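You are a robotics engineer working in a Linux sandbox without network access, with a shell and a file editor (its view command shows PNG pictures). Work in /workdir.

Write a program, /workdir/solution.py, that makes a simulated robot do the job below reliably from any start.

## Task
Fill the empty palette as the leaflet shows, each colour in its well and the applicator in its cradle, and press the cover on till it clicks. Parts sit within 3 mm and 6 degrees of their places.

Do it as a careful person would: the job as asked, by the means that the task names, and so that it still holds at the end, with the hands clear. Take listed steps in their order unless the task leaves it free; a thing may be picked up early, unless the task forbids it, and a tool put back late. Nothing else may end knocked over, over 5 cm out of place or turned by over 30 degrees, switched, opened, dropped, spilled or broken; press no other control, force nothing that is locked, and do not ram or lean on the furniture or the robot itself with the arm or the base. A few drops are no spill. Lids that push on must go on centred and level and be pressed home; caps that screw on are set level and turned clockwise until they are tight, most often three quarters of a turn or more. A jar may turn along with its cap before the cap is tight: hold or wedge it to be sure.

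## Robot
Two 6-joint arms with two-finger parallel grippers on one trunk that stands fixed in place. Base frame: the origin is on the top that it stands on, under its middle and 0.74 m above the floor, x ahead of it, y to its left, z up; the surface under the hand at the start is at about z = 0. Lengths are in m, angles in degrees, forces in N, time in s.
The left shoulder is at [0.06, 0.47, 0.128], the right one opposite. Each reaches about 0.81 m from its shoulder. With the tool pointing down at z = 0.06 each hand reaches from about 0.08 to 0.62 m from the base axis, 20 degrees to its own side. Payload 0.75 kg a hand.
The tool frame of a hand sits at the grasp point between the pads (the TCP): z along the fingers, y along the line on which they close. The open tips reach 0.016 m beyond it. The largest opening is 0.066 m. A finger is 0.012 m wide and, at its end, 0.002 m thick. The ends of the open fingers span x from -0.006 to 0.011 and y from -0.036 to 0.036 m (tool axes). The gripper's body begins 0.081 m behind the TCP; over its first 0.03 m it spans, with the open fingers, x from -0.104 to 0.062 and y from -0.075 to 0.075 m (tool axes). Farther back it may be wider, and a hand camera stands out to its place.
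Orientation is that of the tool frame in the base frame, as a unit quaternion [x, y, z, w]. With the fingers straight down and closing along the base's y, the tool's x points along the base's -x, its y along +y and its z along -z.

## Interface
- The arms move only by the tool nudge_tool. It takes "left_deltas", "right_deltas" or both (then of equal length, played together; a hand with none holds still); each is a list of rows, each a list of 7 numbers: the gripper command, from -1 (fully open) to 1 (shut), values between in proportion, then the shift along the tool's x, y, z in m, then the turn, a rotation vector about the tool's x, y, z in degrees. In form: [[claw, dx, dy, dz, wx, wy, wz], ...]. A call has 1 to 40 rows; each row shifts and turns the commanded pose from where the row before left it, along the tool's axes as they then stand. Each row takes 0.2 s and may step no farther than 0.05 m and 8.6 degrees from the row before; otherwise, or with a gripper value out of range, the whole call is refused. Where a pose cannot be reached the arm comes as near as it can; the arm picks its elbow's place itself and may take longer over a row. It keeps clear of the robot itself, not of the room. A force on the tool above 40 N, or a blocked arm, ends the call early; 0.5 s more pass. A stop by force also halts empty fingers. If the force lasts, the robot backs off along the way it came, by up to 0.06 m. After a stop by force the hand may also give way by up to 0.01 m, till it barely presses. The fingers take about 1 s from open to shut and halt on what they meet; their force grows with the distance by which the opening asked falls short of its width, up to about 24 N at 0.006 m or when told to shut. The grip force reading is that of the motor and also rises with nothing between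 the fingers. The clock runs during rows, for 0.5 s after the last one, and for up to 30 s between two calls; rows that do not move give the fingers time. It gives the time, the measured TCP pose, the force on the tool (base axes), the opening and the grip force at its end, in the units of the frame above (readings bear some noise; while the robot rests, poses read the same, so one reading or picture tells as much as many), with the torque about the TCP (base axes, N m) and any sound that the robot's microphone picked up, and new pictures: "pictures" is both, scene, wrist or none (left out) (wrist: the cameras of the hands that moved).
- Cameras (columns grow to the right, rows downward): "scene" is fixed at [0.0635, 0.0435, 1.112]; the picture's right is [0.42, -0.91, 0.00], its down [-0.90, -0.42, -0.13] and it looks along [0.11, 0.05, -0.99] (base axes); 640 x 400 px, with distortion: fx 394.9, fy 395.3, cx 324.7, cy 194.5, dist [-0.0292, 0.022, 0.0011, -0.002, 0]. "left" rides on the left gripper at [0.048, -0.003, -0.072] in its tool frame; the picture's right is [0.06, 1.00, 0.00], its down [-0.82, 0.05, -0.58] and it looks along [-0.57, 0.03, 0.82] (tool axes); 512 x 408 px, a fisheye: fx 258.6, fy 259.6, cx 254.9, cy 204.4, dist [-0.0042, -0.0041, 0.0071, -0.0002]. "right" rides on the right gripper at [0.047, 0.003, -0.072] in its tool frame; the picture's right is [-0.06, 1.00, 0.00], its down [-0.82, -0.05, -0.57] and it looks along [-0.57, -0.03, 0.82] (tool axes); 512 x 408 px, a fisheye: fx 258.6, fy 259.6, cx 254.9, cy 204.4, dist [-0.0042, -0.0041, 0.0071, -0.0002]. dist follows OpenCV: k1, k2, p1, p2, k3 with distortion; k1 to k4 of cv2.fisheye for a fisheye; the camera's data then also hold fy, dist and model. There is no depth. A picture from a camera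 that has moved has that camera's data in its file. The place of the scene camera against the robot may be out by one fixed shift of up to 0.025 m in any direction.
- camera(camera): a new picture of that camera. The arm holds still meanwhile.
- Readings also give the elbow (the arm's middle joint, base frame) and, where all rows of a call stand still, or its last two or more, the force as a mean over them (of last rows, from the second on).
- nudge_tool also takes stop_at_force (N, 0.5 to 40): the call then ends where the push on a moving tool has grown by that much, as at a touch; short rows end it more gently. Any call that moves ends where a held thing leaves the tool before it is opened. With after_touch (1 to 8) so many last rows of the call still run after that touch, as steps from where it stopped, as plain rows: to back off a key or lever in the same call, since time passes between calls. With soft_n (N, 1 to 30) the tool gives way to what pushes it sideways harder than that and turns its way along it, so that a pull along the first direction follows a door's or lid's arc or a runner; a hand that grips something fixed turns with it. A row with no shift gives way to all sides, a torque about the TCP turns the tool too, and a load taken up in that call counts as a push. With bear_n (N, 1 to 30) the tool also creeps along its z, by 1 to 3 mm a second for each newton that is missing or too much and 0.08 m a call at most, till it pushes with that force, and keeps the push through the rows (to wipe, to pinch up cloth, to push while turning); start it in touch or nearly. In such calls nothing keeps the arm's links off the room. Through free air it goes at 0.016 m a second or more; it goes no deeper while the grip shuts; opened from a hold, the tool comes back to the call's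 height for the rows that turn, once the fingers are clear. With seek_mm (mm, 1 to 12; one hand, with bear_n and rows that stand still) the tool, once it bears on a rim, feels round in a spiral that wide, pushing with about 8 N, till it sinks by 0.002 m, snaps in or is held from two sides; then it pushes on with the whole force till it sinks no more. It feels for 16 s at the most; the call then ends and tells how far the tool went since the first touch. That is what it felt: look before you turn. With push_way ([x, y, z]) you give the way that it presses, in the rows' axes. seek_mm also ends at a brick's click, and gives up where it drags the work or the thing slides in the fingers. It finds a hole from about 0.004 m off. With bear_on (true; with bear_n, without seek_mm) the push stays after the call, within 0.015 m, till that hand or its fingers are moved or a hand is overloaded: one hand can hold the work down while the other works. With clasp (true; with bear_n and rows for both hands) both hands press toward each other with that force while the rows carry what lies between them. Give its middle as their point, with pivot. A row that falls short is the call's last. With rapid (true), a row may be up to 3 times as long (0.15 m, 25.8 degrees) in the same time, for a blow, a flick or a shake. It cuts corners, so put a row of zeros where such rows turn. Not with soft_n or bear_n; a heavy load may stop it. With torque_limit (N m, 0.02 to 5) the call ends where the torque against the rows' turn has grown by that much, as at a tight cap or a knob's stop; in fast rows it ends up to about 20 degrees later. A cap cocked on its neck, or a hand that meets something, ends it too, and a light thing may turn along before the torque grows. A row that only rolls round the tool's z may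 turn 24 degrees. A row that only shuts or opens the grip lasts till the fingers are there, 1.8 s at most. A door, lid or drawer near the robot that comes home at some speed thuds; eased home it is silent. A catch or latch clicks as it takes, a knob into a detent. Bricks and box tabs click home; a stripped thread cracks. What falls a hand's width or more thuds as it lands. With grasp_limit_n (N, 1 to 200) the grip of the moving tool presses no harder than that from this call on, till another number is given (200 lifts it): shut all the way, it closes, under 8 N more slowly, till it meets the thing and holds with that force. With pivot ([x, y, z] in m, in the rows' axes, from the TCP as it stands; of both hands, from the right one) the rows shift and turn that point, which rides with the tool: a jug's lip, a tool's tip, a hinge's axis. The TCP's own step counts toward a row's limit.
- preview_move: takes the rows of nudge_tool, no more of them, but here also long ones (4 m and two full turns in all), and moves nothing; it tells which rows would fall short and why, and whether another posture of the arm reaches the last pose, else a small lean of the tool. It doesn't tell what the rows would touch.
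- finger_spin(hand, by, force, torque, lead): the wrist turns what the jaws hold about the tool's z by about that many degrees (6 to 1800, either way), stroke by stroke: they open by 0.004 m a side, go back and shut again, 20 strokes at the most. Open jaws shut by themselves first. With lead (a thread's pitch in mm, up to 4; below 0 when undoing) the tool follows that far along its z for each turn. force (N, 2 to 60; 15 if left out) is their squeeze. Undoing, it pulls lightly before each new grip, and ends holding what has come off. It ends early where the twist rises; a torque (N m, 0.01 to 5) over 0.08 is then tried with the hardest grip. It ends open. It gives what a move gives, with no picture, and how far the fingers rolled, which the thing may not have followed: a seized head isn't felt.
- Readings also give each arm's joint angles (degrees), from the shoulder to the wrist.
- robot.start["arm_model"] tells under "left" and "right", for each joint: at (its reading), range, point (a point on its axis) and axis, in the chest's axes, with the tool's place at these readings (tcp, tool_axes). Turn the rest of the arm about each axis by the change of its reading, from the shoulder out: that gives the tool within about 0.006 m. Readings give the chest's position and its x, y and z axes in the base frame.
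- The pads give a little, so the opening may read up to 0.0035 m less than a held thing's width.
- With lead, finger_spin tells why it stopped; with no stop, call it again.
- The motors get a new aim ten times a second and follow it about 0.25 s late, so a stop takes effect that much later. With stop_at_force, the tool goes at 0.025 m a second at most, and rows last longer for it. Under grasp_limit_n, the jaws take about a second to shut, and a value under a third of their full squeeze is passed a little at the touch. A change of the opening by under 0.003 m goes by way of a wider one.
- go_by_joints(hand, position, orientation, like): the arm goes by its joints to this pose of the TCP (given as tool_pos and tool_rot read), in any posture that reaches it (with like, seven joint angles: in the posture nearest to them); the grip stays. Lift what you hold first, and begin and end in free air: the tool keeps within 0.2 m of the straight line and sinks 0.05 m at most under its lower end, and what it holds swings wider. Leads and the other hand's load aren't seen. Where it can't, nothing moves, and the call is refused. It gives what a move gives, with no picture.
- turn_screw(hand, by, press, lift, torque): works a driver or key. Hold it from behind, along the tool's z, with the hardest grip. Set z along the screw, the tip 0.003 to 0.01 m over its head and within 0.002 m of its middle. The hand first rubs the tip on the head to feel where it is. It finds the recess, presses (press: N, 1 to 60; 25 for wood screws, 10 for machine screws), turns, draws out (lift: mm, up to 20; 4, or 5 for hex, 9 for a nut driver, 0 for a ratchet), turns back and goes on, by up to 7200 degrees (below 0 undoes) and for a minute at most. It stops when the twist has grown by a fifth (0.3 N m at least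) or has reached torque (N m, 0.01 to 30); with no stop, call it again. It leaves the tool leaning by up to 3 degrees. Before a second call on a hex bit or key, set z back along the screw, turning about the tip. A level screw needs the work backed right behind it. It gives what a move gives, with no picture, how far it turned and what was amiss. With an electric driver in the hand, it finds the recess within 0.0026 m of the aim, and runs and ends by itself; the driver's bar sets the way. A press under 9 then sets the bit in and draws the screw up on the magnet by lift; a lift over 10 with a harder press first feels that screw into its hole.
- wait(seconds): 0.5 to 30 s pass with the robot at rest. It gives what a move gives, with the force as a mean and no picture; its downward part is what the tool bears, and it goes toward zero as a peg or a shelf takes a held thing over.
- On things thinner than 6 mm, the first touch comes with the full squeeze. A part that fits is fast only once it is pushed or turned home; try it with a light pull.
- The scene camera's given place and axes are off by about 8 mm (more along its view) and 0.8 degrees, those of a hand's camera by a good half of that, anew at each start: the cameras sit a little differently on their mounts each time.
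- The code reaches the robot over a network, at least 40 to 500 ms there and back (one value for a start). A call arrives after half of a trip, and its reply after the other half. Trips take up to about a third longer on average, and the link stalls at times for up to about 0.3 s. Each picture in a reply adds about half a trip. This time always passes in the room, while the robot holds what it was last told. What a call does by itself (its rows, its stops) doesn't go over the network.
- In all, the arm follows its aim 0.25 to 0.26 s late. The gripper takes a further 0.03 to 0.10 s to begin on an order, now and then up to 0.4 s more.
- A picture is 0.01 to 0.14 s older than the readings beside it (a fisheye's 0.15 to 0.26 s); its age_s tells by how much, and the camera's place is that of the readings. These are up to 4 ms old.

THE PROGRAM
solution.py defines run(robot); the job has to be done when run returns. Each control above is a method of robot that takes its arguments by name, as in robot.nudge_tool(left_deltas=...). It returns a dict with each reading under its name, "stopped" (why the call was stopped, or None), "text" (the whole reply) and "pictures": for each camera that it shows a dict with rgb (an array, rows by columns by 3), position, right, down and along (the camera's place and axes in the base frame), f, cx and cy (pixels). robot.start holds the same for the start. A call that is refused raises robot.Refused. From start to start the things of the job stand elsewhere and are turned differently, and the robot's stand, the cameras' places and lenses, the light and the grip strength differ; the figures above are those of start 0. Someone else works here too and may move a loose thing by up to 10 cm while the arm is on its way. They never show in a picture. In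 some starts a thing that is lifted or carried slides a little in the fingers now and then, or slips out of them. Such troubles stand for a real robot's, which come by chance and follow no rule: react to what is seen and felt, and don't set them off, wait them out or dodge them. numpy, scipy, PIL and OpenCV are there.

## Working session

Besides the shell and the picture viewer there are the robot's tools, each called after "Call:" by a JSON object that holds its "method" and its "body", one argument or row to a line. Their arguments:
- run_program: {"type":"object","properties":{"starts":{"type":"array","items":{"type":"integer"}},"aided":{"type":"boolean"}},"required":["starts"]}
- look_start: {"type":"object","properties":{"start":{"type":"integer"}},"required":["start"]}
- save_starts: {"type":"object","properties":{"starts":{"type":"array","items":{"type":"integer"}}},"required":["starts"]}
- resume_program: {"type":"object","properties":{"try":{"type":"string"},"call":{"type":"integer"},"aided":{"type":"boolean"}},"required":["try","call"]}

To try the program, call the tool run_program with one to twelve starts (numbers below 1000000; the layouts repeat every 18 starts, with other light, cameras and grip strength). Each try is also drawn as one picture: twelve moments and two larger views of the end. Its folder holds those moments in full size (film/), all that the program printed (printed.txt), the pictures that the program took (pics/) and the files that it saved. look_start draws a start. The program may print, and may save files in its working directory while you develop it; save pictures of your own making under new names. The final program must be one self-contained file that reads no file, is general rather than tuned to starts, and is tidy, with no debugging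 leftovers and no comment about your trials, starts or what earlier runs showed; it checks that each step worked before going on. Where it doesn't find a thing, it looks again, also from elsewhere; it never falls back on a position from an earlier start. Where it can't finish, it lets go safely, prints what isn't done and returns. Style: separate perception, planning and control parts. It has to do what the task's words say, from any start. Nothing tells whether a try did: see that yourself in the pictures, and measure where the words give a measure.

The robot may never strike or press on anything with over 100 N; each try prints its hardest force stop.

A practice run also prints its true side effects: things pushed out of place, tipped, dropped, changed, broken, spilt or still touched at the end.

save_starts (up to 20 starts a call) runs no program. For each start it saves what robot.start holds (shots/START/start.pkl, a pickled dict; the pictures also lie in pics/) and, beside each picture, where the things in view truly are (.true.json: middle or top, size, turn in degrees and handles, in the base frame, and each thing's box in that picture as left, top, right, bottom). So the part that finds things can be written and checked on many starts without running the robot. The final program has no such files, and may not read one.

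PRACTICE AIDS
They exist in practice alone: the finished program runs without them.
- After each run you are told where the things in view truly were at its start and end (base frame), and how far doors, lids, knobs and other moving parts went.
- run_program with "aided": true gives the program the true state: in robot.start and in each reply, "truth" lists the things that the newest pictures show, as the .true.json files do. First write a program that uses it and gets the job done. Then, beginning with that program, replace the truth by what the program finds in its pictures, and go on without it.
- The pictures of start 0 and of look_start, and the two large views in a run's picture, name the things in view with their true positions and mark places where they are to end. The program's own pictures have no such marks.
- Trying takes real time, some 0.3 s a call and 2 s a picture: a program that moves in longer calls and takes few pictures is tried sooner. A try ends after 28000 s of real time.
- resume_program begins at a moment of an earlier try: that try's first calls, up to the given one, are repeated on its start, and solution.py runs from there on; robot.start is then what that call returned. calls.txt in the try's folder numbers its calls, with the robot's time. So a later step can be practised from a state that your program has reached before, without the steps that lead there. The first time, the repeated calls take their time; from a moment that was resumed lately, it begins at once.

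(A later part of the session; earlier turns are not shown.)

```bash
cd /workdir; cat src/a_head.py src/e_control.py
```

```text
"""Fill an eyeshadow palette as its leaflet shows, add the applicator and press the cover on.

The arms are soft and their readings are off by centimetres, so every grasp and every placing is
steered by the hand cameras. The palette doubles as the target on which the arms are calibrated.

Parts: geometry, the kit's dimensions, perception, planning, control, the job.
Lengths are in metres; angles are in radians unless a name or comment says degrees.
"""
from dataclasses import dataclass
from functools import cached_property
from itertools import islice, product

import cv2
import numpy as np
from scipy.ndimage import gaussian_filter1d
from scipy.optimize import linear_sum_assignment
from scipy.spatial.transform import Rotation

# ----------------------------------------------------------------------------------------------
# Geometry
# ----------------------------------------------------------------------------------------------

UP = np.array([0.0, 0.0, 1.0])
inv = np.linalg.inv
norm = np.linalg.norm


def rigid(rotation=None, position=(0, 0, 0)):
    pose = np.eye(4)
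    if rotation is not None:
        left, _, right = np.linalg.svd(rotation)
        pose[:3, :3] = left @ right
    pose[:3, 3] = position
    return pose


def twist(vector):
    """The pose with shift vector[:3] and rotation vector vector[3:]."""
    pose = np.eye(4)
    pose[:3, :3] = cv2.Rodrigues(np.array(vector[3:6], float))[0]
    pose[:3, 3] = vector[:3]
    return pose


def untwist(pose):
    return np.r_[pose[:3, 3], Rotation.from_matrix(pose[:3, :3]).as_rotvec()]


def flat(x, y, yaw, z=0.0):
    """The pose of a thing that lies level."""
    return twist([x, y, z, 0, 0, yaw])


def shifted(pose, shift):
    return twist([*shift, 0, 0, 0]) @ pose


def carry(pose, points):
    return np.asarray(points, float) @ pose[:3, :3].T + pose[:3, 3]


def gap(goal, pose):
    """Shift and rotation vector, in base axes, that lead from pose to goal."""
    turn = Rotation.from_matrix(goal[:3, :3] @ pose[:3, :3].T).as_rotvec()
    return np.r_[goal[:3, 3] - pose[:3, 3], turn]


def far_apart(pose, other):
    """Whether two sightings of a thing differ, seen from above, by more than the cameras' errors."""
    return norm(gap(pose, other) * [1, 1, 0, 0, 0, 0.05]) > 0.015


def heading(vector):
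    return np.arctan2(vector[1], vector[0])


def wrap(angle, period=2 * np.pi):
    return (angle + period / 2) % period - period / 2


def level(pose, z):
    """The pose laid flat at height z."""
    return flat(*pose[:2, 3], heading(pose[:3, 0]), z)


def unit(vectors):
    return vectors / (norm(vectors, axis=-1, keepdims=True) + 1e-12)


def facing(axis):
    """A pose at the origin whose z is this axis."""
    across = unit(np.cross(axis, [1.0, 2.0, 0.5]))
    return rigid(np.c_[across, np.cross(axis, across), axis])


def ring(count):
    angles = np.arange(count) * 2 * np.pi / count
    return np.c_[np.cos(angles), np.sin(angles), np.zeros(count)]


def grid(step, nx, ny, nz=0):
    """Points around the origin, so many steps to either side along each axis."""
    return step * np.array(list(product(*(range(-n, n + 1) for n in (nx, ny, nz)))), float)


def along(start, end, shares):
    return np.asarray(start, float) + np.outer(shares, np.subtract(end, start))


def at_height(eye, point, z):
    """Where the line of sight from eye through point meets the height z."""
    return eye + (point - eye) * (z - eye[2]) / (point[2] - eye[2])


def triangulate(first_eye, first, eye, point):
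    """The place on the line of sight to point that also lies on an earlier one, near point's height."""
    apart, higher = (at_height(eye, point, z) - at_height(first_eye, first, z) for z in point[2] + np.array([0, 1]))
    slope = higher - apart
    return at_height(eye, point, point[2] - slope @ apart / (slope @ slope + 0.15))


def rectangle(half, spacing=0.003):
    """Points along the outline of a level rectangle around the origin."""
    corners = np.array([[1, 1, 0], [-1, 1, 0], [-1, -1, 0], [1, -1, 0]]) * [*half, 0]
    return np.vstack([along(a, b, np.linspace(0, 1, int(norm(b - a) / spacing) + 1, endpoint=False))
                      for a, b in zip(corners, np.roll(corners, -1, 0))])


def beyond(pose, half, points):
    """How far points lie outside the rectangle around pose, seen from above; below zero inside."""
    outside = np.abs(carry(inv(pose), points)[..., :2]) - half
    return norm(np.maximum(outside, 0), axis=-1) + np.minimum(outside.max(-1), 0)


def distances(points, others):
    """How far each point lies from the nearest of the others, seen from above."""
    return norm(np.asarray(points)[..., None, :2] - np.reshape(others, (-1, 3))[:, :2], axis=-1).min(-1, initial=1.0)


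def jacobian(function, x, step=1e-6):
    value = function(x)
    return value, np.stack([(function(x + step * e) - value) / step for e in np.eye(len(x))], 1)


def robust_fit(residuals, spread, scales):
    """Gauss-Newton from zero with Cauchy weights, one step for each of the scales.

    spread is the prior deviation of each parameter. Gives the parameters, the residuals and
    the information matrix.
    """
    prior = np.diag(1.0 / np.square(spread))
    x = np.zeros(len(spread))
    for scale in scales:
        error, slope = jacobian(residuals, x)
        weighted = slope / (1 + (error / scale) ** 2)[:, None] / scale ** 2
        information = slope.T @ weighted + prior
        x = x - np.linalg.solve(information, weighted.T @ error + prior @ x)
    return x, residuals(x), information


# ----------------------------------------------------------------------------------------------
# Dimensions of the kit and of the hand
# ----------------------------------------------------------------------------------------------

PAN_RADIUS, PAN_HEIGHT, POWDER_RADIUS = 0.015, 0.013, 0.0137
TRAY_FLOOR, TRAY_RIM, RIM_WIDTH = 0.004, 0.010, 0.005
PAN_TRAY_HALF, COVER_TRAY_HALF = np.array([0.125, 0.125]), np.array([0.120, 0.125])

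# The looks of the shades: warmth and greenness against the palette's deck, lightness against
# the table around, and sheen.
SHADES = {
    "cream": (0.05, 0.03, 0.26, 0.04), "yellow": (1.50, 0.65, -0.25, 0.06),
    "orange": (1.45, 0.22, -0.40, 0.06), "red": (1.11, -0.74, -0.71, 0.06),
    "pink": (0.11, -0.32, 0.11, 0.05), "purple": (-0.41, -0.79, -0.46, 0.05),
    "blue": (-1.35, -0.13, -0.52, 0.05), "teal": (-1.41, 0.63, -0.46, 0.06),
    "green": (0.14, 0.77, -0.62, 0.05), "brown": (0.55, -0.06, -0.78, 0.05),
    "grey": (-0.15, -0.02, -0.09, 0.04), "black": (-0.09, -0.02, -1.23, 0.06),
    "white": (-0.13, -0.02, 0.29, 0.03), "gold": (1.58, 0.58, -0.61, 0.20)}
DECK_TINT = (0.17, 0.013)
# The same four figures for a pan's bare underside, facing up and aside; then how much they vary.
METAL_LOOKS = ([(-0.13, 0.15), (-0.02, 0.02), (0.0, -0.35), (0.12, 0.15)],
               [(0.07, 0.2), (0.025, 0.04), (0.3, 0.2), (0.15, 0.15)])

# The palette's frame: origin under its middle, x along the rows, the cradle towards -y.
# The wells are numbered in reading order, which is also the order of the leaflet's steps.
DECK_Z, FLOOR_Z = 0.011, 0.007
WELL_RADIUS, INLAY_RADIUS = 0.0154, 0.0138
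SEATED_TOP = FLOOR_Z + PAN_HEIGHT
LATTICE = np.array([[(column - 1.5) * 0.046, 0.0103 + (1 - row) * 0.042, 0.0]
                    for row in range(-1, 4) for column in range(-1, 5)])
WELLS = LATTICE.reshape(5, 6, 3)[1:4, 1:5].reshape(12, 3)
BETWEEN_WELLS = (WELLS[[0, 1, 2, 4, 5, 6]] + WELLS[[5, 6, 7, 9, 10, 11]]) / 2
PALETTE_HALF = np.array([0.100, 0.082])
CRADLE, CRADLE_AXIS_Z = np.array([0.0, -0.0645, 0.0]), 0.0165

APPLICATOR_RADIUS, HANDLE_LENGTH, APPLICATOR_LENGTH = 0.0045, 0.078, 0.130

# The cover's frame: origin in the middle of its lower edge, x along its length.
COVER_WALL, FRAME_HEIGHT, COVER_HEIGHT, COVER_SEAT_Z = 0.003, 0.017, 0.019, 0.005
KNOB_RADIUS, KNOB_MIDDLE, KNOB_TOP = 0.010, 0.030, 0.040

# The leaflet leans back by LEAFLET_LEAN for each unit of height.
LEAFLET_HALF, LEAFLET_HEIGHT, LEAFLET_LEAN = 0.21, 0.265, 0.5
# Its drawing of the palette from above: where on its face, how large, and how its inks differ
# from the powders.
DRAWING_MIDDLE, DRAWING_SCALE = (0.151, 0.0685, 0.0), 0.45
PRINT_GAIN, PRINT_OFFSET = (1.5, 1.5, 1.4), (0.0, 0.01, 0.13)

# A hand's frame is the tool frame, moved along x to the middle of the fingertips.
TIP_X, TIP_Z, TIP_HALF_WIDTH = 0.0035, 0.016, 0.0054
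# The edges that bound a finger as its camera sees it: hand's frame, y counted from the pad.
FINGER_EDGES = [((-0.0069, 0.0005, 0.012), (-0.0168, 0.0034, -0.013)),
                ((-0.0032, 0.0001, TIP_Z), (0.0032, 0.0, TIP_Z)),
                ((0.0060, 0.0008, 0.0128), (0.0107, 0.0103, -0.0096))]
FINGER_OUTLINE = [(0.0054, 0, TIP_Z), (-0.0054, 0, TIP_Z), (-0.040, 0.003, -0.070),
                  (-0.030, 0.080, -0.080), (0.018, 0.080, -0.040), (0.016, 0.028, -0.026),
                  (0.013, 0.015, -0.021)]
FULL_OPENING = 0.066

# The robot's own posts on the table (x, y, radius, height), and the walls to its sides.
POSTS = [(0.0, 0.0, 0.030, 2.0), (0.0, 0.0, 0.050, 0.04),
         *[(0.06, y, *size) for y in (0.47, -0.47) for size in ((0.070, 0.20), (0.108, 0.02))]]
WALL_Y = 0.555

# ----------------------------------------------------------------------------------------------
# Control
# ----------------------------------------------------------------------------------------------

class Setback(Exception):
    """A step did not work out; it can be tried again."""


class Arm:
    """Moves one hand by true poses, making up for the play that friction gives each joint.

    A joint rests at its command plus sag, less play in the direction in which it last moved.
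    Both are learnt from the readings as the arm works.
    """
    PLAY = np.radians([0.3, 0.7, 0.55, 0.15, 0.15, 0.4])
    LEVERS = np.array([0.5, 0.5, 0.35, 0.15, 0.15, 0.08])

    def __init__(self, robot, side, calibration):
        self.robot, self.side, self.calibration = robot, side, calibration
        self.chain = calibration.chains[side]
        self.sounds = []
        self.take(robot.start)
        self.command = self.joints.copy()
        self.sag, self.play, self.way = np.zeros(6), self.PLAY.copy(), np.zeros(6)
        self.claw = -1.0

    def take(self, reply):
        self.reply = reply
        self.sounds += [line for line in reply.get("text", "").splitlines() if line.startswith("heard")]
        read = np.radians(reply[f"{self.side}_joint angles"])[TURNING_JOINTS]
        self.joints = read + 0.25 * (self.chain.inverse(read_tool(reply, self.side), read) - read)

    @property
    def hand(self):
        return self.calibration.hand(self.side, self.joints)

    @property
    def opening(self):
        return self.reply[f"{self.side}_opening"]

    def heard(self, sound):
        return any(sound in line for line in self.sounds)

    def send(self, commands, hold=0, **options):
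        """Command these joint angles one after the other, then stand still for hold rows."""
        rows, aim = [], self.chain.forward(self.command)
        for command in commands:
            goal = self.chain.forward(command)
            step = untwist(inv(aim) @ goal)
            count = int(max(norm(step[:3]) / 0.048, norm(step[3:]) / np.radians(8.4))) + 1
            for left in range(count, 0, -1):
                step = untwist(inv(aim) @ goal) / left
                rows.append([self.claw, *step[:3].tolist(), *np.degrees(step[3:]).tolist()])
                aim = aim @ twist(step)
        rows += [[self.claw, 0, 0, 0, 0, 0, 0]] * hold
        for first in range(0, len(rows), 40):
            extra = options if first + 40 >= len(rows) else {}
            self.take(self.robot.nudge_tool(**{f"{self.side}_deltas": rows[first:first + 40]}, **extra))
            if self.reply["stopped"]:
                self.resume()
                raise Setback(f"the {self.side} arm was stopped: {self.reply['stopped']}")
        if len(commands):
            self.command = np.array(commands[-1])

    def resume(self):
        """After a stop the robot's aim is the pose that it reads."""
        self.command, self.way = self.joints.copy(), np.zeros(6)
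        self.sag = np.radians([0, 0.5, 0, 0, 0.3, 0])

    def follow(self, path, free=True, **options):
        """Lead the joints through a list of wanted readings; free tells that nothing will be touched."""
        start, previous, way = self.joints, self.joints, self.way
        command, commands, driven = self.command, [], np.zeros(6, bool)
        for joints in path:
            moving = np.abs(joints - previous) * self.LEVERS > 0.0004
            way = np.where(moving, np.sign(joints - previous), way)
            command = np.where(moving, joints - self.sag + way * self.play, command)
            previous, driven = np.where(moving, joints, previous), driven | moving
            commands.append(command)
        self.send(commands, **options)
        if free:
            self.learn(way, driven, np.abs(self.joints - start).max() < np.radians(4))
        self.way = way

    def learn(self, way, driven, short):
        surprise = driven * (self.joints - self.command - self.sag + way * self.play)
        turned_back = short & (way == -self.way) & (self.PLAY > np.radians(0.2))
        play = np.clip(self.play - 0.25 * turned_back * way * surprise, 0.6 * self.PLAY, 2 * self.PLAY)
        self.sag += np.array([1, 1, 0.9, 0.7, 0.7, 1]) * (surprise + way * (play - self.play))
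        self.play = play

    def path(self, *goals, step=0.04):
        return joint_path(self.calibration, self.side, self.joints, goals, step)

    def go(self, goal, within, tries=3, step=0.01):
        """Bring the hand to a nearby goal through free air, to within a distance if it can."""
        for _ in range(tries):
            error = gap(goal, self.hand)
            if norm(error[:3]) < within and norm(error[3:]) < 0.008 + 5 * within:
                break
            self.follow(self.path(goal, step=step))

    def lower(self, goal):
        """Move gently towards a goal, perhaps into contact."""
        self.follow(self.path(goal, step=0.005), free=False, hold=1)

    def steady(self):
        """Take the strain off the joints, or they creep when the fingers shake the arm."""
        self.send([self.joints - self.sag])
        self.way = np.zeros(6)

    def push(self, depth):
        """Aim the hand further down, against whatever holds it up."""
        deeper = self.calibration.joints(self.side, shifted(self.hand, -depth * UP), self.joints)
        self.send([self.command + deeper - self.joints], hold=2)

    def rise(self, height):
        self.follow(self.path(shifted(self.hand, height * UP), step=0.012))

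    def view(self, path):
        """Follow a path and take a picture at rest."""
        self.follow(path, hold=2, pictures="wrist")
        return View(self.side, self.reply["pictures"][self.side], self.joints, self.opening)

    def set_opening(self, width):
        """The fingers go to this opening with the next move."""
        self.claw = float(np.clip(1 - 2 * width / FULL_OPENING, -1, 1))

    def close(self, squeeze):
        self.steady()
        self.claw = 1.0
        self.send([], hold=3, grasp_limit_n=squeeze)

    def open(self, width):
        self.steady()
        self.set_opening(width)
        self.send([], hold=2)
```

```bash
cd /workdir; cat src/f_job.py
```

```text
# ----------------------------------------------------------------------------------------------
# The job
# ----------------------------------------------------------------------------------------------

TRIES = 12
# Heights and headings (degrees, against the arm's) from which to look for what is not where it was.
PALETTE_LOOKOUTS = [(0.11, 0), (0.13, -50), (0.13, 50), (0.17, 0)]
PART_LOOKOUTS = [(0.15, 0), (0.15, -70), (0.15, 70)]


@dataclass
class Load:
    """A part in a hand: its pose in the hand's frame, and where it was taken from."""
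    part: Part
    grip: Grip
    in_hand: np.ndarray
    origin: np.ndarray
    misses: int = 0

    def hand_for(self, pose):
        return pose @ inv(self.in_hand)


class Job:
    def __init__(self, robot):
        self.calibration = Calibration(robot.start)
        self.table = Table(self.calibration)
        self.planner = Planner(self.table)
        self.arms = {side: Arm(robot, side, self.calibration) for side in SIDES}
        self.arm, self.load = self.arms["left"], None
        self.surveys = 0
        self.todo = ["the pans", "the applicator", "the cover"]

    def do(self):
        self.persist(self.survey)
        shades = self.persist(self.read_leaflet)
        parts = [PanPart(self.table, well, shade) for well, shade in enumerate(shades)]
        parts += [ApplicatorPart(self.table), CoverPart(self.table)]
        self.todo = [part.name for part in parts]
        for part in parts:
            for arm in self.arms.values():
                arm.sounds.clear()
            self.persist(self.install, part)
            self.todo.remove(part.name)

    def persist(self, step, *arguments):
        """Try a step until it works."""
        for tries_left in reversed(range(TRIES)):
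            try:
                self.recover()
                return step(*arguments)
            except Setback as setback:
                print(f"Setback: {setback}")
                if not tries_left:
                    raise

    # Moving and looking

    def use(self, side):
        """Make this the working arm; the other one gets out of its way."""
        if side != self.arm.side:
            self.park()
            self.arm = self.arms[side]

    def park(self):
        self.arm.follow(self.route(high_pose(*REST[self.arm.side])))

    def route(self, goal):
        load = [self.load.part.outline(self.load.in_hand)] if self.load else []
        return self.planner.route(self.arm.side, self.arm.joints, goal, load)

    def view_from(self, goal):
        view = self.arm.view(self.route(goal))
        self.check_load()
        return view

    def see_palette(self, view, search=False):
        """The palette's pose for the hand that took this view, or None; tunes the arm on it."""
        fit = self.table.see_palette(view, self.hidden_by_load(), search)
        return self.calibration.observe(view, *fit) if fit else None

    def hidden_by_load(self):
        return self.load.part.hides(self.arm.hand @ self.load.in_hand) if self.load else None

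    def survey(self):
        """Look the whole table over, tune the arms on the palette and note where all things lie."""
        views, repeat, self.surveys = {}, self.surveys, self.surveys + 1
        for side in SIDES:
            self.use(side)
            self.arm.set_opening(FULL_OPENING)
            views[side] = [self.view_from(pose) for pose in self.planner.survey(side, repeat)]
            if side not in self.calibration.tuned and not self.calibration.take_mount(views[side]):
                raise Setback(f"the {side} fingers do not show in their camera")
        if not [view for side in SIDES for view in views[side] if self.see_palette(view, True) is not None]:
            raise Setback("the palette does not show")
        for side in reversed(SIDES):
            self.use(side)
            close = [self.find_palette([(0.11, -50), (0.13, -20), (0.16, 0)]),
                     self.find_palette([(0.085, 50), (0.12, 30), (0.16, 0)])]
            self.calibration.take_cast(views[side] + close)
            views[side] += close
        pictures = [self.calibration.picture(view) for side in SIDES for view in views[side]]
        self.table.take_survey(pictures)
        return pictures

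    def find_palette(self, ways):
        """Look for the palette around where it was; gives the view that shows it."""
        for pose in self.planner.lookouts(self.arm.side, self.table.palette[:3, 3], ways):
            view = self.view_from(pose)
            if self.see_palette(view, search=True) is not None:
                return view
        raise Setback("the palette is not found")

    def read_leaflet(self):
        if self.table.leaflet is not None:
            self.use("right")
            for pose in self.planner.reading_poses():
                shades = read_leaflet(self.calibration.picture(self.view_from(pose)), self.table.leaflet)
                if shades:
                    return shades
        self.survey()
        raise Setback("the leaflet cannot be read")

    def search(self, part, around):
        """Look for a part that is not where it was: first nearby, then everywhere."""
        self.arm.set_opening(FULL_OPENING)
        for pose in self.planner.lookouts(self.arm.side, around, PART_LOOKOUTS):
            if part.spot(self.calibration.picture(self.view_from(pose))) is not None:
                return
        self.survey()

    def examine(self, stray, place):
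        """Look closely at a place from several sides; tells whether the fallen pan lies there."""
        self.use(self.planner.nearer_side(place))
        self.arm.set_opening(FULL_OPENING)
        views = [self.view_from(pose) for pose in self.planner.close_ups(self.arm.side, place)]
        for view in views:
            self.see_palette(view)
        return len(views) > 1 and stray.recognise([self.calibration.picture(view) for view in views], place)

    def find_stray(self, stray):
        """Find a fallen pan where it fell, else nearby, else anywhere; tells whether that worked."""
        around = stray.middle
        if self.examine(stray, around):
            return True
        pictures = [self.calibration.picture(self.view_from(pose))
                    for pose in self.planner.lookouts(self.arm.side, around, PART_LOOKOUTS)]
        for picture in pictures:
            self.table.take_pans(picture)
        if any(self.examine(stray, place)
               for place in stray.likely_places(pictures, around * [1, 1, 0] + grid(TILE, 4, 4))[:3]):
            return True
        return any(self.examine(stray, place) for place in stray.likely_places(self.survey(), TABLE_TILES)[:6])

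    # Handling

    def retrieve(self, part):
        """Stand a fallen pan upright again."""
        stray = part.stray
        if self.load:
            self.put_back()
        for _ in range(5):
            if not self.find_stray(stray):
                part.stray = None
                raise Setback(f"{part.name} is not found")
            if stray.axis[2] > 0.98:
                part.stray = None
                part.note_loose(rigid(None, stray.middle + PAN_HEIGHT / 2 * UP))
                return
            move = self.planner.righting(stray, self.arm.side)
            if move is None:
                raise Setback(f"no hand can stand {part.name} upright")
            self.pick(stray, stray.pose(), move.grip)
            self.set_down(move.spot)
        raise Setback(f"{part.name} does not come to lie upright")

    def install(self, part):
        """Bring a part to its seat, by way of spots on the table where one grip will not do."""
        if self.has_clicked(part):
            return
        if isinstance(part, PanPart) and not self.load:
            part.note_try()
        if part.stray:
            self.retrieve(part)
        for _ in range(4):
            load = self.load
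            source = self.arm.hand @ load.in_hand if load else part.pose()
            if source is None:
                self.survey()
                raise Setback(f"{part.name} is not found")
            plan = self.planner.relay if load and load.misses >= 3 else self.planner.move
            move = plan(part, source, load and load.grip, self.arm.side)
            if move is None:
                if load:
                    self.put_back()
                else:
                    self.survey()
                raise Setback(f"no hand can bring {part.name} to its place")
            if not load:
                self.pick(part, source, move.grip)
            if move.spot is None:
                self.seat(move.spin)
                return
            self.set_down(move.spot @ flat(0, 0, move.spin))
        raise Setback(f"{part.name} does not get to its place")

    def has_clicked(self, part):
        return isinstance(part, CoverPart) and any(arm.heard("snap") for arm in self.arms.values())

    def sight(self, part, expected, grip):
        """Come down over a part, looking twice on the way; gives its pose as this hand will meet it."""
        arm, (high, low) = self.arm, part.pick_looks
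        arm.set_opening(FULL_OPENING)
        lookout = self.planner.stepped_back(arm.side, grip.hand(expected), high)
        first = self.calibration.picture(self.view_from(lookout))
        spotted = part.spot(first)
        rough = None if spotted is None or far_apart(spotted, expected) else part.refine(first, spotted)
        if rough is not None:
            arm.set_opening(part.openings[0])
            above = [shifted(grip.hand(rough), height * UP) for height in ((high + low) / 2, low)]
            second = self.calibration.picture(arm.view(arm.path(*above)))
            pose = part.refine(second, rough)
            if pose is not None and not far_apart(pose, rough):
                return rigid(pose[:3, :3], triangulate(first.eye, rough[:3, 3], second.eye, pose[:3, 3]))
        if isinstance(part, CoverPart):
            self.survey()
        elif spotted is None:
            self.search(part, expected[:3, 3])
        raise Setback(f"{part.name} is not where it was")

    def pick(self, part, expected, grip):
        self.use(grip.side)
        arm = self.arm
        self.planner.failed_hands.append(grip.hand(expected))
        pose = self.sight(part, expected, grip)
        hand = grip.hand(pose)
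        arm.go(hand, within=0.0015, tries=3)
        if norm(gap(hand, arm.hand)[:3]) > 0.004:
            raise Setback(f"the fingers do not get down to {part.name}")
        arm.close(part.squeeze)
        in_hand = inv(arm.hand) @ pose
        in_hand[1, 3] = 0.0
        self.load = Load(part, grip, in_hand, pose)
        part.note_taken()
        self.check_load()
        arm.rise(0.022)
        self.check_load()
        self.planner.failed_hands.pop()

    def holds_load(self):
        return abs(self.arm.opening - self.load.part.width) < 0.004

    def check_load(self):
        if self.load and not self.holds_load():
            raise Setback(f"{self.load.part.name} is not in the fingers")

    def see_load(self, view):
        """Note how the part sits in the fingers by now."""
        load, hand = self.load, self.arm.hand
        picture = self.calibration.picture(view, fingers_hidden=isinstance(load.part, CoverPart))
        pose = load.part.refine_held(picture, hand @ load.in_hand)
        if pose is not None:
            load.in_hand = inv(hand) @ pose

    def seat(self, spin):
        """Put the part in hand into its place in the palette, and check it."""
        arm, load, part = self.arm, self.load, self.load.part
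        load.misses += 1
        place = part.place @ flat(0, 0, spin)
        seat = self.table.palette @ place
        for height in part.place_looks:
            above = shifted(load.hand_for(seat), height * UP)
            view = self.view_from(above) if height == part.place_looks[0] else arm.view(arm.path(above, step=0.01))
            self.check_load()
            self.see_load(view)
            palette = self.see_palette(view)
            if palette is None or norm(gap(palette @ place, seat)[:2]) > 0.012:
                self.planner.failed_hands.append(above)
                self.find_palette(PALETTE_LOOKOUTS)
                raise Setback("the palette is not where it was")
            seat = palette @ place
        hand = load.hand_for(seat)
        arm.go(shifted(hand, height * UP), within=0.001)
        if isinstance(part, CoverPart):
            self.press_cover(hand)
            self.let_go(part.note_seated)
        else:
            self.press_in(hand)
            self.let_go(part.note_seated)
            self.check_seated(part, place, hand)

    def press_in(self, hand):
        self.arm.lower(shifted(hand, -0.002 * UP))
        if self.arm.hand[2, 3] > hand[2, 3] + 0.009:
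            raise Setback(f"{self.load.part.name} does not go in")

    def press_cover(self, hand):
        """Land the cover squarely on the palette, then press it until it clicks."""
        arm = self.arm
        for _ in range(4):
            arm.lower(hand)
            error = gap(hand, arm.hand)
            if arm.heard("snap") or norm(error[:2]) + PALETTE_HALF[1] * abs(error[5]) < 0.0024:
                break
            arm.go(shifted(hand, 0.012 * UP), within=0.001)
        else:
            raise Setback("the cover does not land squarely")
        for _ in range(5):
            if not arm.heard("snap"):
                arm.push(0.004)
        if not arm.heard("snap"):
            raise Setback("the cover does not click")
        arm.push(0.003)

    def let_go(self, note):
        arm, part = self.arm, self.load.part
        self.load = None
        note()
        arm.open(part.openings[1])
        arm.rise(0.025)

    def inspect(self, part, place):
        """How the part sits against its place, or None; looks from more sides while in doubt."""
        self.arm.set_opening(FULL_OPENING)
        pictures, pose = [], None
        for lookout in self.planner.inspections(self.arm.side, self.arm.hand, (self.table.palette @ place)[:3, 3]):
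            view = self.view_from(lookout)
            palette = self.see_palette(view)
            if palette is not None:
                pictures.append(self.calibration.picture(view))
                pictures[-1].pose = inv(palette @ place) @ pictures[-1].pose
                pose = part.see_seated(pictures)
                if pose is not None and part.misfit(pose) < 0.35 * len(pictures):
                    break
        return pose

    def check_seated(self, part, place, hand):
        pose = self.inspect(part, place)
        if pose is None:
            self.find_palette(PALETTE_LOOKOUTS)
            pose = self.inspect(part, place)
        if pose is None or part.misfit(pose) > 1:
            self.planner.failed_hands.append(hand)
            part.note_loose(self.table.palette @ place @ (np.eye(4) if pose is None else pose))
            raise Setback(f"{part.name} does not sit in its place")

    def set_down(self, pose):
        """Stand the part in hand on the table."""
        arm, load = self.arm, self.load
        self.see_load(self.view_from(shifted(load.hand_for(pose), 0.03 * UP)))
        arm.go(shifted(load.hand_for(pose), 0.008 * UP), within=0.003)
        arm.lower(shifted(load.hand_for(pose), -0.003 * UP))
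        self.let_go(lambda: load.part.note_loose(load.part.resting(arm.hand @ load.in_hand)))

    def put_back(self):
        self.set_down(self.load.origin)

    def recover(self):
        """Note a part that has left the fingers or has clicked on, and lift the hand clear."""
        arm, load = self.arm, self.load
        if load and self.has_clicked(load.part):
            self.let_go(load.part.note_seated)
        elif load and not self.holds_load():
            self.load = None
            load.part.note_dropped(arm.hand @ load.in_hand)
            arm.open(max(load.part.openings[1], arm.opening + 0.006))
        if arm.hand[2, 3] < 0.055:
            arm.rise(0.065 - arm.hand[2, 3])

    def finish(self):
        """Leave the hands empty and clear of the things."""
        if self.load:
            self.put_back()
        self.arm.set_opening(FULL_OPENING)
        self.park()


def run(robot):
    job = Job(robot)
    try:
        job.do()
    except (Setback, robot.Refused) as trouble:
        print(f"Giving up ({trouble}). Not done: {', '.join(job.todo)}.")
    try:
        job.persist(job.finish)
    except (Setback, robot.Refused) as trouble:
        print(f"The hand could not be withdrawn ({trouble}).")
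```

```bash
cd /workdir; cat src/c_table.py src/c_tparts.py
```

```text
# ----------------------------------------------------------------------------------------------
# Perception: what is known of the things on the table
# ----------------------------------------------------------------------------------------------

TILE = 0.03
TABLE_TILES = grid(TILE, 10, 18) + [0.33, 0, 0]


class Pan:
    """A loose pan and the sightings of it."""

    def __init__(self, top, sightings):
        self.top, self.sightings, self.misses = top, sightings, 0
        self.closeness = 0.0

    @property
    def look(self):
        weights = [(0.2 if disc.clipped else 1) * disc.support / max(norm(disc.centre - disc.eye), 0.25) ** 3
                   for disc in self.sightings]
        return np.average([disc.look for disc in self.sightings], 0, weights)

    def resembles(self, disc):
        return norm((disc.look - self.look) * [1, 2, 0.6, 0]) < 0.3 + 0.15 * norm(self.look[:2])

    def add(self, disc, top):
        closeness = norm(top - disc.eye) ** -6
        self.closeness = closeness + 0.5 * self.closeness
        self.top = self.top + (top - self.top) * closeness / self.closeness
        self.top[2] = top[2]
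        self.sightings.append(disc)
        self.misses = 0


class Table:
    """Where the things lie, as the pictures so far have shown."""

    def __init__(self, calibration):
        self.calibration = calibration
        self.trays, self.pans = [], []
        self.leaflet = self.cover = self.applicator = None
        self.contents = [None] * len(WELLS)

    @property
    def palette(self):
        return self.calibration.palette

    @property
    def filled(self):
        return np.array([shade is not None for shade in self.contents])

    def see_palette(self, view, held=None, search=False):
        """The palette's pose in this view and the information in it, or None.

        held are points that outline what the hand holds. Without search the palette is only
        looked for where it was last seen.
        """
        picture, tuned = self.calibration.picture(view), self.calibration.tuned
        if held is not None:
            picture.hide(held, 3)
        fit = fit_palette(picture, self.palette, self.filled) if view.side in tuned else None
        if fit and norm(gap(fit[0], self.palette) * [1, 1, 0, 0, 0, 0.1]) > 0.008:
            fit = fit_palette(picture, fit[0], self.filled, whole=True)
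        if not fit and search:
            fit = find_palette(picture, self.filled, self.palette if tuned else None)
        return fit

    def take_survey(self, pictures):
        """Take in pictures that together show the whole table."""
        chart = TableMap(pictures)
        self.trays = [(pose, half) for pose, half in
                      ((chart.pan_tray(), PAN_TRAY_HALF), (chart.cover_tray(), COVER_TRAY_HALF)) if pose is not None]
        leaflet, self.cover = chart.leaflet(), chart.cover()
        self.leaflet = self.leaflet if leaflet is None else leaflet
        if self.cover is not None:
            self.cover[2, 3] = self.floor(self.cover[:3, 3])
        self.applicator = None
        for picture in pictures:
            self.take_pans(picture)
        sightings = [(norm(pose[:3, 3] - picture.eye), pose) for picture in pictures
                     for pose in self.applicators(picture, picture.eye, 1.3 * picture.eye[2])]
        if sightings:
            self.applicator = min(sightings, key=lambda sighting: sighting[0])[1]

    def floor(self, point):
        """The height of what a thing at this point rests on."""
        if beyond(self.palette, PALETTE_HALF, point) < 0:
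            return DECK_Z
        return TRAY_FLOOR if any(beyond(pose, half, point) < 0 for pose, half in self.trays) else 0.0

    def tops(self):
        """The middles of the tops of all pans, loose or seated."""
        return np.vstack([*(pan.top for pan in self.pans), carry(self.palette, WELLS[self.filled] + SEATED_TOP * UP)])

    def pan_top(self, disc):
        """The middle of the top of the pan that this disc shows."""
        seated = at_height(disc.eye, disc.centre, SEATED_TOP)
        if norm(carry(self.palette, WELLS + SEATED_TOP * UP) - seated, axis=1).min() < 0.002:
            return seated
        return at_height(disc.eye, disc.centre, self.floor(disc.centre) + PAN_HEIGHT)

    def in_sight(self, eye, point):
        """Whether nothing tall stands at point or between it and eye."""
        return point[0] > -0.05 and self.room(along(point, eye, np.linspace(0, 0.7, 30)), cover=False) > 0.003

    def may_be_pan(self, disc, discs):
        if disc.dark and any(other.dark and 0 < norm(other.centre - disc.centre) < 0.068 for other in discs):
            return False
        if self.cover is not None and beyond(self.cover, PALETTE_HALF, disc.centre) < 0:
            return False
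        if beyond(self.palette, PALETTE_HALF, disc.centre) < 0 and norm(disc.centre - disc.eye) > 0.26:
            return False
        apart = norm(carry(self.palette, WELLS)[:, :2] - at_height(disc.eye, disc.centre, 0.015)[:2], axis=1)
        if apart.min() < 0.012 and (self.filled[apart.argmin()] or disc.dark and apart.min() < 0.008):
            return False
        return self.in_sight(disc.eye, disc.centre) and shade_costs(disc.look).min() < 11

    def take_pans(self, picture):
        """Bring the list of loose pans up to date with a picture."""
        discs = find_discs(picture)
        discs = [disc for disc in discs if self.may_be_pan(disc, discs)]
        for pan in list(self.pans):
            away = norm(pan.top - picture.eye)
            near = [disc for disc in discs
                    if norm(self.pan_top(disc) - pan.top) < 0.022 and pan.resembles(disc)]
            in_plain_view = (away < 1.5 * picture.eye[2] and self.in_sight(picture.eye, pan.top)
                             and picture.shows(picture.pixels(pan.top + 0.02 * ring(8))).all())
            disc = near[0] if near else measure_disc(picture, pan.top) if in_plain_view else None
            if near or disc and disc.support > 0.5 and pan.resembles(disc) and norm(disc.centre - pan.top) < 0.012:
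                pan.add(disc, self.pan_top(disc))
                discs = [other for other in discs if other not in near]
            elif in_plain_view:
                pan.misses += 2 if away < 0.2 else 1
                if pan.misses >= 2:
                    self.pans.remove(pan)
        for disc in discs:
            self.pans.append(Pan(self.pan_top(disc), []))
            self.pans[-1].add(disc, self.pan_top(disc))

    def pan_of(self, shade):
        """The loose pan of this shade, or None; each shade is given to one pan at the most."""
        if not self.pans:
            return None
        wanted = [name not in self.contents for name in SHADES]
        costs = np.array([shade_costs(pan.look) + 2 / len(pan.sightings) for pan in self.pans])
        costs = np.where(wanted, np.minimum(costs, 10), 10)
        for pan, index in zip(*linear_sum_assignment(costs)):
            if list(SHADES)[index] == shade and costs[pan, index] < 10:
                return self.pans[pan]
        return None

    def applicators(self, picture, around, reach):
        """Poses of what the picture shows like the applicator, resting on whatever is there."""
        poses = find_handles(picture, [*around[:2], self.floor(around) + APPLICATOR_RADIUS], reach)
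        for pose in poses:
            pose[:3, 3] = at_height(picture.eye, pose[:3, 3], self.floor(pose[:3, 3]) + APPLICATOR_RADIUS)
        return [pose for pose in poses if self.in_sight(picture.eye, pose[:3, 3])]

    def lowest_floor(self, point):
        """The least height at which a pan around this point may touch down."""
        return FLOOR_Z if beyond(self.palette, PALETTE_HALF, point) < -0.012 else 0.0

    def blocked_wells(self, pictures):
        """Points over the wells that should be empty but do not show their dark floor."""
        places = []
        for floor in carry(self.palette, WELLS[~self.filled] + FLOOR_Z * UP):
            looks = [look for picture in pictures if unit(picture.eye - floor)[2] > 0.6
                     and (look := disc_look(picture, rigid(None, floor))) is not None]
            if looks and np.median(looks, 0)[2] > -0.6:
                places.append(floor + 0.011 * UP)
        return places

    def fallen_pans(self, pictures, tiles, others):
        """The middles of what looks like a pan lying any way round, the likeliest first.

        tiles are the middles of the squares to be searched, others the places of pans that do not count.
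        """
        wells = [carry(self.palette, well + radius * ring(24) + z * UP) for well, full in zip(WELLS, self.filled)
                 for radius, z in ((WELL_RADIUS, DECK_Z), (POWDER_RADIUS, SEATED_TOP if full else FLOOR_Z))]
        edges, axes, found = [Edges(picture, wells) for picture in pictures], all_axes(), []
        for tile, z in product(tiles, np.arange(0.006, 0.031, 0.004)):
            middles = tile + grid(TILE / 9, 4, 4) + z * UP
            middles = middles[distances(middles, others) > 0.018]
            resting = np.abs(z - self.floor(tile) - resting_height(axes)) < 0.009
            if len(middles) and resting.any() and self.room([tile]) > -0.01:
                found.append(best_lie(edges, middles, axes[resting], self.lowest_floor(tile)))
        return [middle for score, middle, _ in sorted(found, key=lambda lie: -lie[0])
                if score > 0.04 and self.room([middle * [1, 1, 0]]) > 0.006]

    def headroom(self, points, edges):
        """How high these points stay over the table and over the edges of low things."""
        near = norm(points[:, None, :2] - edges[:, :2], axis=2) < 0.03
        return np.min(points[:, 2] - (near * edges[:, 2]).max(1))

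    def room(self, points, cover=True):
        """The least distance from these points to the tall things: leaflet, posts, walls and cover."""
        points = np.asarray(points)
        rooms = [WALL_Y - np.abs(points[:, 1])]
        for x, y, radius, height in POSTS:
            rooms.append(np.maximum(norm(points[:, :2] - (x, y), axis=1) - radius, points[:, 2] - height))
        if self.leaflet is not None:
            x, y, z = carry(inv(self.leaflet), points).T
            rooms.append(np.max([(LEAFLET_LEAN * z - x) / np.hypot(1, LEAFLET_LEAN),
                                 np.abs(y) - LEAFLET_HALF, z - LEAFLET_HEIGHT], 0))
        if cover and self.cover is not None:
            above = points[:, 2] - self.cover[2, 3]
            rooms.append(np.maximum(beyond(self.cover, PALETTE_HALF, points), above - COVER_HEIGHT))
            rooms.append(np.maximum(beyond(self.cover, (0, 0), points) - KNOB_RADIUS, above - KNOB_TOP))
        return np.min(rooms)

    def low_edges(self, but):
        """Points along the upper edges of the low things, leaving out the one that lies at but."""
        applicator = rectangle((APPLICATOR_LENGTH / 2, APPLICATOR_RADIUS)) + APPLICATOR_RADIUS * UP
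        things = [(rigid(None, top), PAN_RADIUS * ring(24)) for top in self.tops()]
        things += [(self.applicator, applicator), (self.cover, rectangle(PALETTE_HALF) + COVER_HEIGHT * UP)]
        edges = [carry(pose, outline) for pose, outline in things
                 if pose is not None and norm(pose[:2, 3] - but[:2]) > 0.005]
        edges += [carry(pose, rectangle(half - inset) + TRAY_RIM * UP)
                  for pose, half in self.trays for inset in (0, RIM_WIDTH)]
        return np.vstack([*edges, carry(self.palette, rectangle(PALETTE_HALF) + DECK_Z * UP)])

# ----------------------------------------------------------------------------------------------
# Perception: the parts to be fitted
# ----------------------------------------------------------------------------------------------

ALL_ROUND = np.radians(np.arange(0, 360, 15))
BOTH_WAYS = ALL_ROUND[::12]


class Part:
    """A part: how it is held, where it belongs and how it is seen.

    place        its pose in the palette's frame
    spins        turns about the vertical that leave it looking the same
    turns        headings of the hand against it
    half         half its length and width
    foot         the height of its underside, and
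    depths       those of the fingertips (the best first), over the origin of its frame
    width        the opening that the fingers read when they hold it
    openings     those for taking it and for letting it go
    squeeze      the most force (N) with which it is held
    tilt         the hand's tilt (degrees) at which it is seated most surely
    pick_looks   the heights over the grasp from which it is looked at, and
    place_looks  those over its seat

    spot finds it in a picture, refine and refine_held sharpen a pose of it lying or in the
    fingers, and misfit is above one for a pose, against its place, that does not count as seated.
    """

    def __init__(self, table):
        self.table = table
        self.stray = None

    def outline(self, pose):
        return carry(pose, rectangle(self.half, 0.015) + self.foot * UP)

    def resting(self, pose):
        """The pose lowered onto whatever is under it."""
        return level(pose, self.table.floor(pose[:3, 3]) - self.foot)

    def hides(self, pose):
        """Points around what the part hides from the camera."""
        return self.outline(pose)

    def note_dropped(self, pose):
        self.note_loose(self.resting(pose))


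class PanPart(Part):
    spins = turns = ALL_ROUND
    half, foot, depths = (PAN_RADIUS, PAN_RADIUS), -PAN_HEIGHT, (-0.0085, -0.006)
    width, openings, squeeze, tilt = 0.0285, (0.047, 0.037), 200, -20
    pick_looks, place_looks = (0.055, 0.022), (0.021, 0.009)

    def __init__(self, table, well, shade):
        super().__init__(table)
        self.well, self.shade, self.name = well, shade, f"the {shade} pan"
        self.place = rigid(None, WELLS[well] + SEATED_TOP * UP)
        self.pan, self.tries = None, 0

    def pose(self):
        pan = self.table.pan_of(self.shade)
        self.pan = pan or self.pan
        return None if pan is None else rigid(None, pan.top)

    def spot(self, picture):
        self.table.take_pans(picture)
        return self.pose()

    def refine(self, picture, pose):
        fitted, support = fit_disc(picture, pose)
        return fitted if support > 0.4 else None

    refine_held = refine

    def hides(self, pose):
        return carry(pose, np.vstack([PAN_RADIUS * ring(16) + z * UP for z in (0, self.foot)]))

    def see_seated(self, pictures):
        return fit_seated_disc(pictures)

    def misfit(self, pose):
        """A pan caught on the rim of its well leans, and its top is higher."""
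        return max(norm(pose[:2, 3]) / 0.0025, (norm(pose[:2, 2]) / 0.08 + pose[2, 3] / 0.0011) / 2)

    def note_taken(self):
        self.table.pans = [pan for pan in self.table.pans if pan is not self.pan]

    def note_loose(self, pose):
        self.table.contents[self.well] = None
        self.pan = Pan(pose[:3, 3].copy(), self.pan.sightings)
        self.table.pans.append(self.pan)

    def note_try(self):
        """A pan that takes many tries may have been knocked askew."""
        self.tries += 1
        if self.pan and not self.stray and self.tries % 4 == 0:
            self.note_dropped(rigid(None, self.pan.top))

    def note_dropped(self, pose):
        self.note_taken()
        self.stray = StrayPan(self, pose)

    def note_seated(self):
        self.table.contents[self.well] = self.shade


class StrayPan(Part):
    """A pan that has fallen, until it lies upright again. Its axis points from its middle to its powder."""
    half, width, squeeze = PanPart.half, PanPart.width, PanPart.squeeze
    foot, openings, pick_looks = -0.011, (0.047, 0.047), (0.055, 0.025)

    def __init__(self, part, pose):
        super().__init__(part.table)
        self.name, self.shade = part.name, part.shade
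        self.others = self.table.tops() - PAN_HEIGHT / 2 * UP
        self.middle, self.axis = self.resting(pose)[:3, 3], UP

    @property
    def turns(self):
        return ALL_ROUND if norm(self.axis[:2]) < 0.2 else BOTH_WAYS

    @property
    def depth(self):
        return max(-0.004 - 0.004 * norm(self.axis[:2]), self.table.floor(self.middle) + 0.002 - self.middle[2])

    def pose(self):
        return flat(*self.middle[:2], heading(self.axis), self.middle[2])

    def resting(self, pose):
        return rigid(pose[:3, :3], super().resting(pose)[:3, 3])

    def likely_places(self, pictures, tiles):
        """Where the pictures suggest that it lies, the likeliest first."""
        pan, places = self.table.pan_of(self.shade), []
        upright = [pan.top - PAN_HEIGHT / 2 * UP] if pan else []
        for place in upright + self.table.blocked_wells(pictures) + self.table.fallen_pans(pictures, tiles, self.others):
            if distances(place, places) > 0.015:
                places.append(place)
        return places

    def recognise(self, pictures, around):
        """Take in close pictures of a place; tells whether it lies there.

        On its edge, the way that it was last known to face settles a doubt about its faces.
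        """
        score, middle, axis = fit_lie([Edges(picture) for picture in pictures], around, self.table.lowest_floor(around))
        front, back = (face_costs(pictures, middle, way * axis, self.shade) for way in (1, -1))
        costs = np.vstack([front, back[:, ::-1]])
        if score < 0.22 or len(costs) < 2 or costs.mean(0).min() > 7.5:
            return False
        if norm(self.others - middle, axis=1).min(initial=1) < 0.010:
            return False
        turned = costs[:, 1].mean() + 2 * axis[:2] @ self.axis[:2] < costs[:, 0].mean()
        self.middle, self.axis = middle, -axis if turned else axis
        self.table.pans = [pan for pan in self.table.pans if distances(pan.top, middle) > 0.018]
        return True

    def spot(self, picture):
        return self.pose()

    def refine(self, picture, pose):
        score, middle, _ = best_lie([Edges(picture)], pose[:3, 3] + grid(0.0007, 10, 10), self.axis[None],
                                    self.table.lowest_floor(self.middle))
        return rigid(pose[:3, :3], middle) if score > 0.1 else None

    def refine_held(self, picture, pose):
        return None

    def note_taken(self):
        pass

    def note_loose(self, pose):
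        self.middle, self.axis = pose[:3, 3], (pose @ inv(self.pose()))[:3, :3] @ self.axis


class ApplicatorPart(Part):
    name, place = "the applicator", rigid(None, CRADLE + CRADLE_AXIS_Z * UP)
    spins = turns = BOTH_WAYS
    half, foot, depths = (APPLICATOR_LENGTH / 2, APPLICATOR_RADIUS), -APPLICATOR_RADIUS, (-0.004,)
    width, openings, squeeze, tilt = 0.008, (0.024, 0.015), 15, -10
    pick_looks, place_looks = (0.060, 0.025), (0.022, 0.010)

    def pose(self):
        return self.table.applicator

    def spot(self, picture):
        before = self.table.applicator
        around = picture.eye if before is None else before[:3, 3]
        poses = self.table.applicators(picture, around, 0.2)
        if not poses:
            return None
        pose = min(poses, key=lambda pose: norm(pose[:3, 3] - around))
        turned = before is not None and pose[:3, 0] @ before[:3, 0] < 0
        self.table.applicator = pose @ flat(0, 0, np.pi * turned)
        return self.table.applicator

    def refine(self, picture, pose):
        return self.spot(picture)

    def refine_held(self, picture, pose):
        slide = slide_of_handle(picture, pose)
        return None if slide is None else pose @ flat(slide, 0, 0)

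    def see_seated(self, pictures):
        seen = [(*pose[:2, 3], wrap(heading(pose[:3, 0]), np.pi)) for picture in pictures
                for pose in find_handles(picture, np.zeros(3), 0.08)]
        return flat(*np.median(seen, 0)) if seen else None

    def misfit(self, pose):
        return max(norm(pose[:2, 3]) / 0.0024, abs(pose[1, 0]) / 0.04)

    def note_taken(self):
        self.table.applicator = None

    def note_loose(self, pose):
        self.table.applicator = pose

    def note_seated(self):
        self.table.applicator = self.table.palette @ self.place


class CoverPart(Part):
    name, place = "the cover", rigid(None, COVER_SEAT_Z * UP)
    spins, turns = BOTH_WAYS, ALL_ROUND
    half, foot, depths = PALETTE_HALF, 0.0, (0.024,)
    width, openings, squeeze, tilt = 0.021, (0.04, 0.04), 200, 0
    pick_looks, place_looks = (0.105, 0.045), (0.033, 0.017)

    def pose(self):
        return self.table.cover

    def spot(self, picture):
        """One picture can only confirm the cover where it was, for palette and tray look much like it."""
        pose = fit_cover(picture, self.table.cover, [0.03, 0.03, 0.01, 0.03, 0.03, 0.2], (0.03, 0.012, 0.004))
        return pose if pose is not None and -0.008 < pose[2, 3] < 0.028 else None

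    def refine(self, picture, pose):
        return fit_cover(picture, pose, [0.004] * 3 + [0.03] * 3, (0.008, 0.003))

    def refine_held(self, picture, pose):
        return fit_cover(picture, pose, [0.001] * 3 + [0.05] * 3, (0.012, 0.006, 0.003))

    def hides(self, pose):
        return carry(pose, np.vstack([KNOB_RADIUS * ring(12) + z * UP for z in (COVER_HEIGHT, KNOB_TOP)]))

    def note_taken(self):
        self.table.cover = None

    def note_loose(self, pose):
        self.table.cover = pose

    def note_dropped(self, pose):
        self.table.cover = None

    def note_seated(self):
        self.table.cover = self.table.palette @ self.place
```

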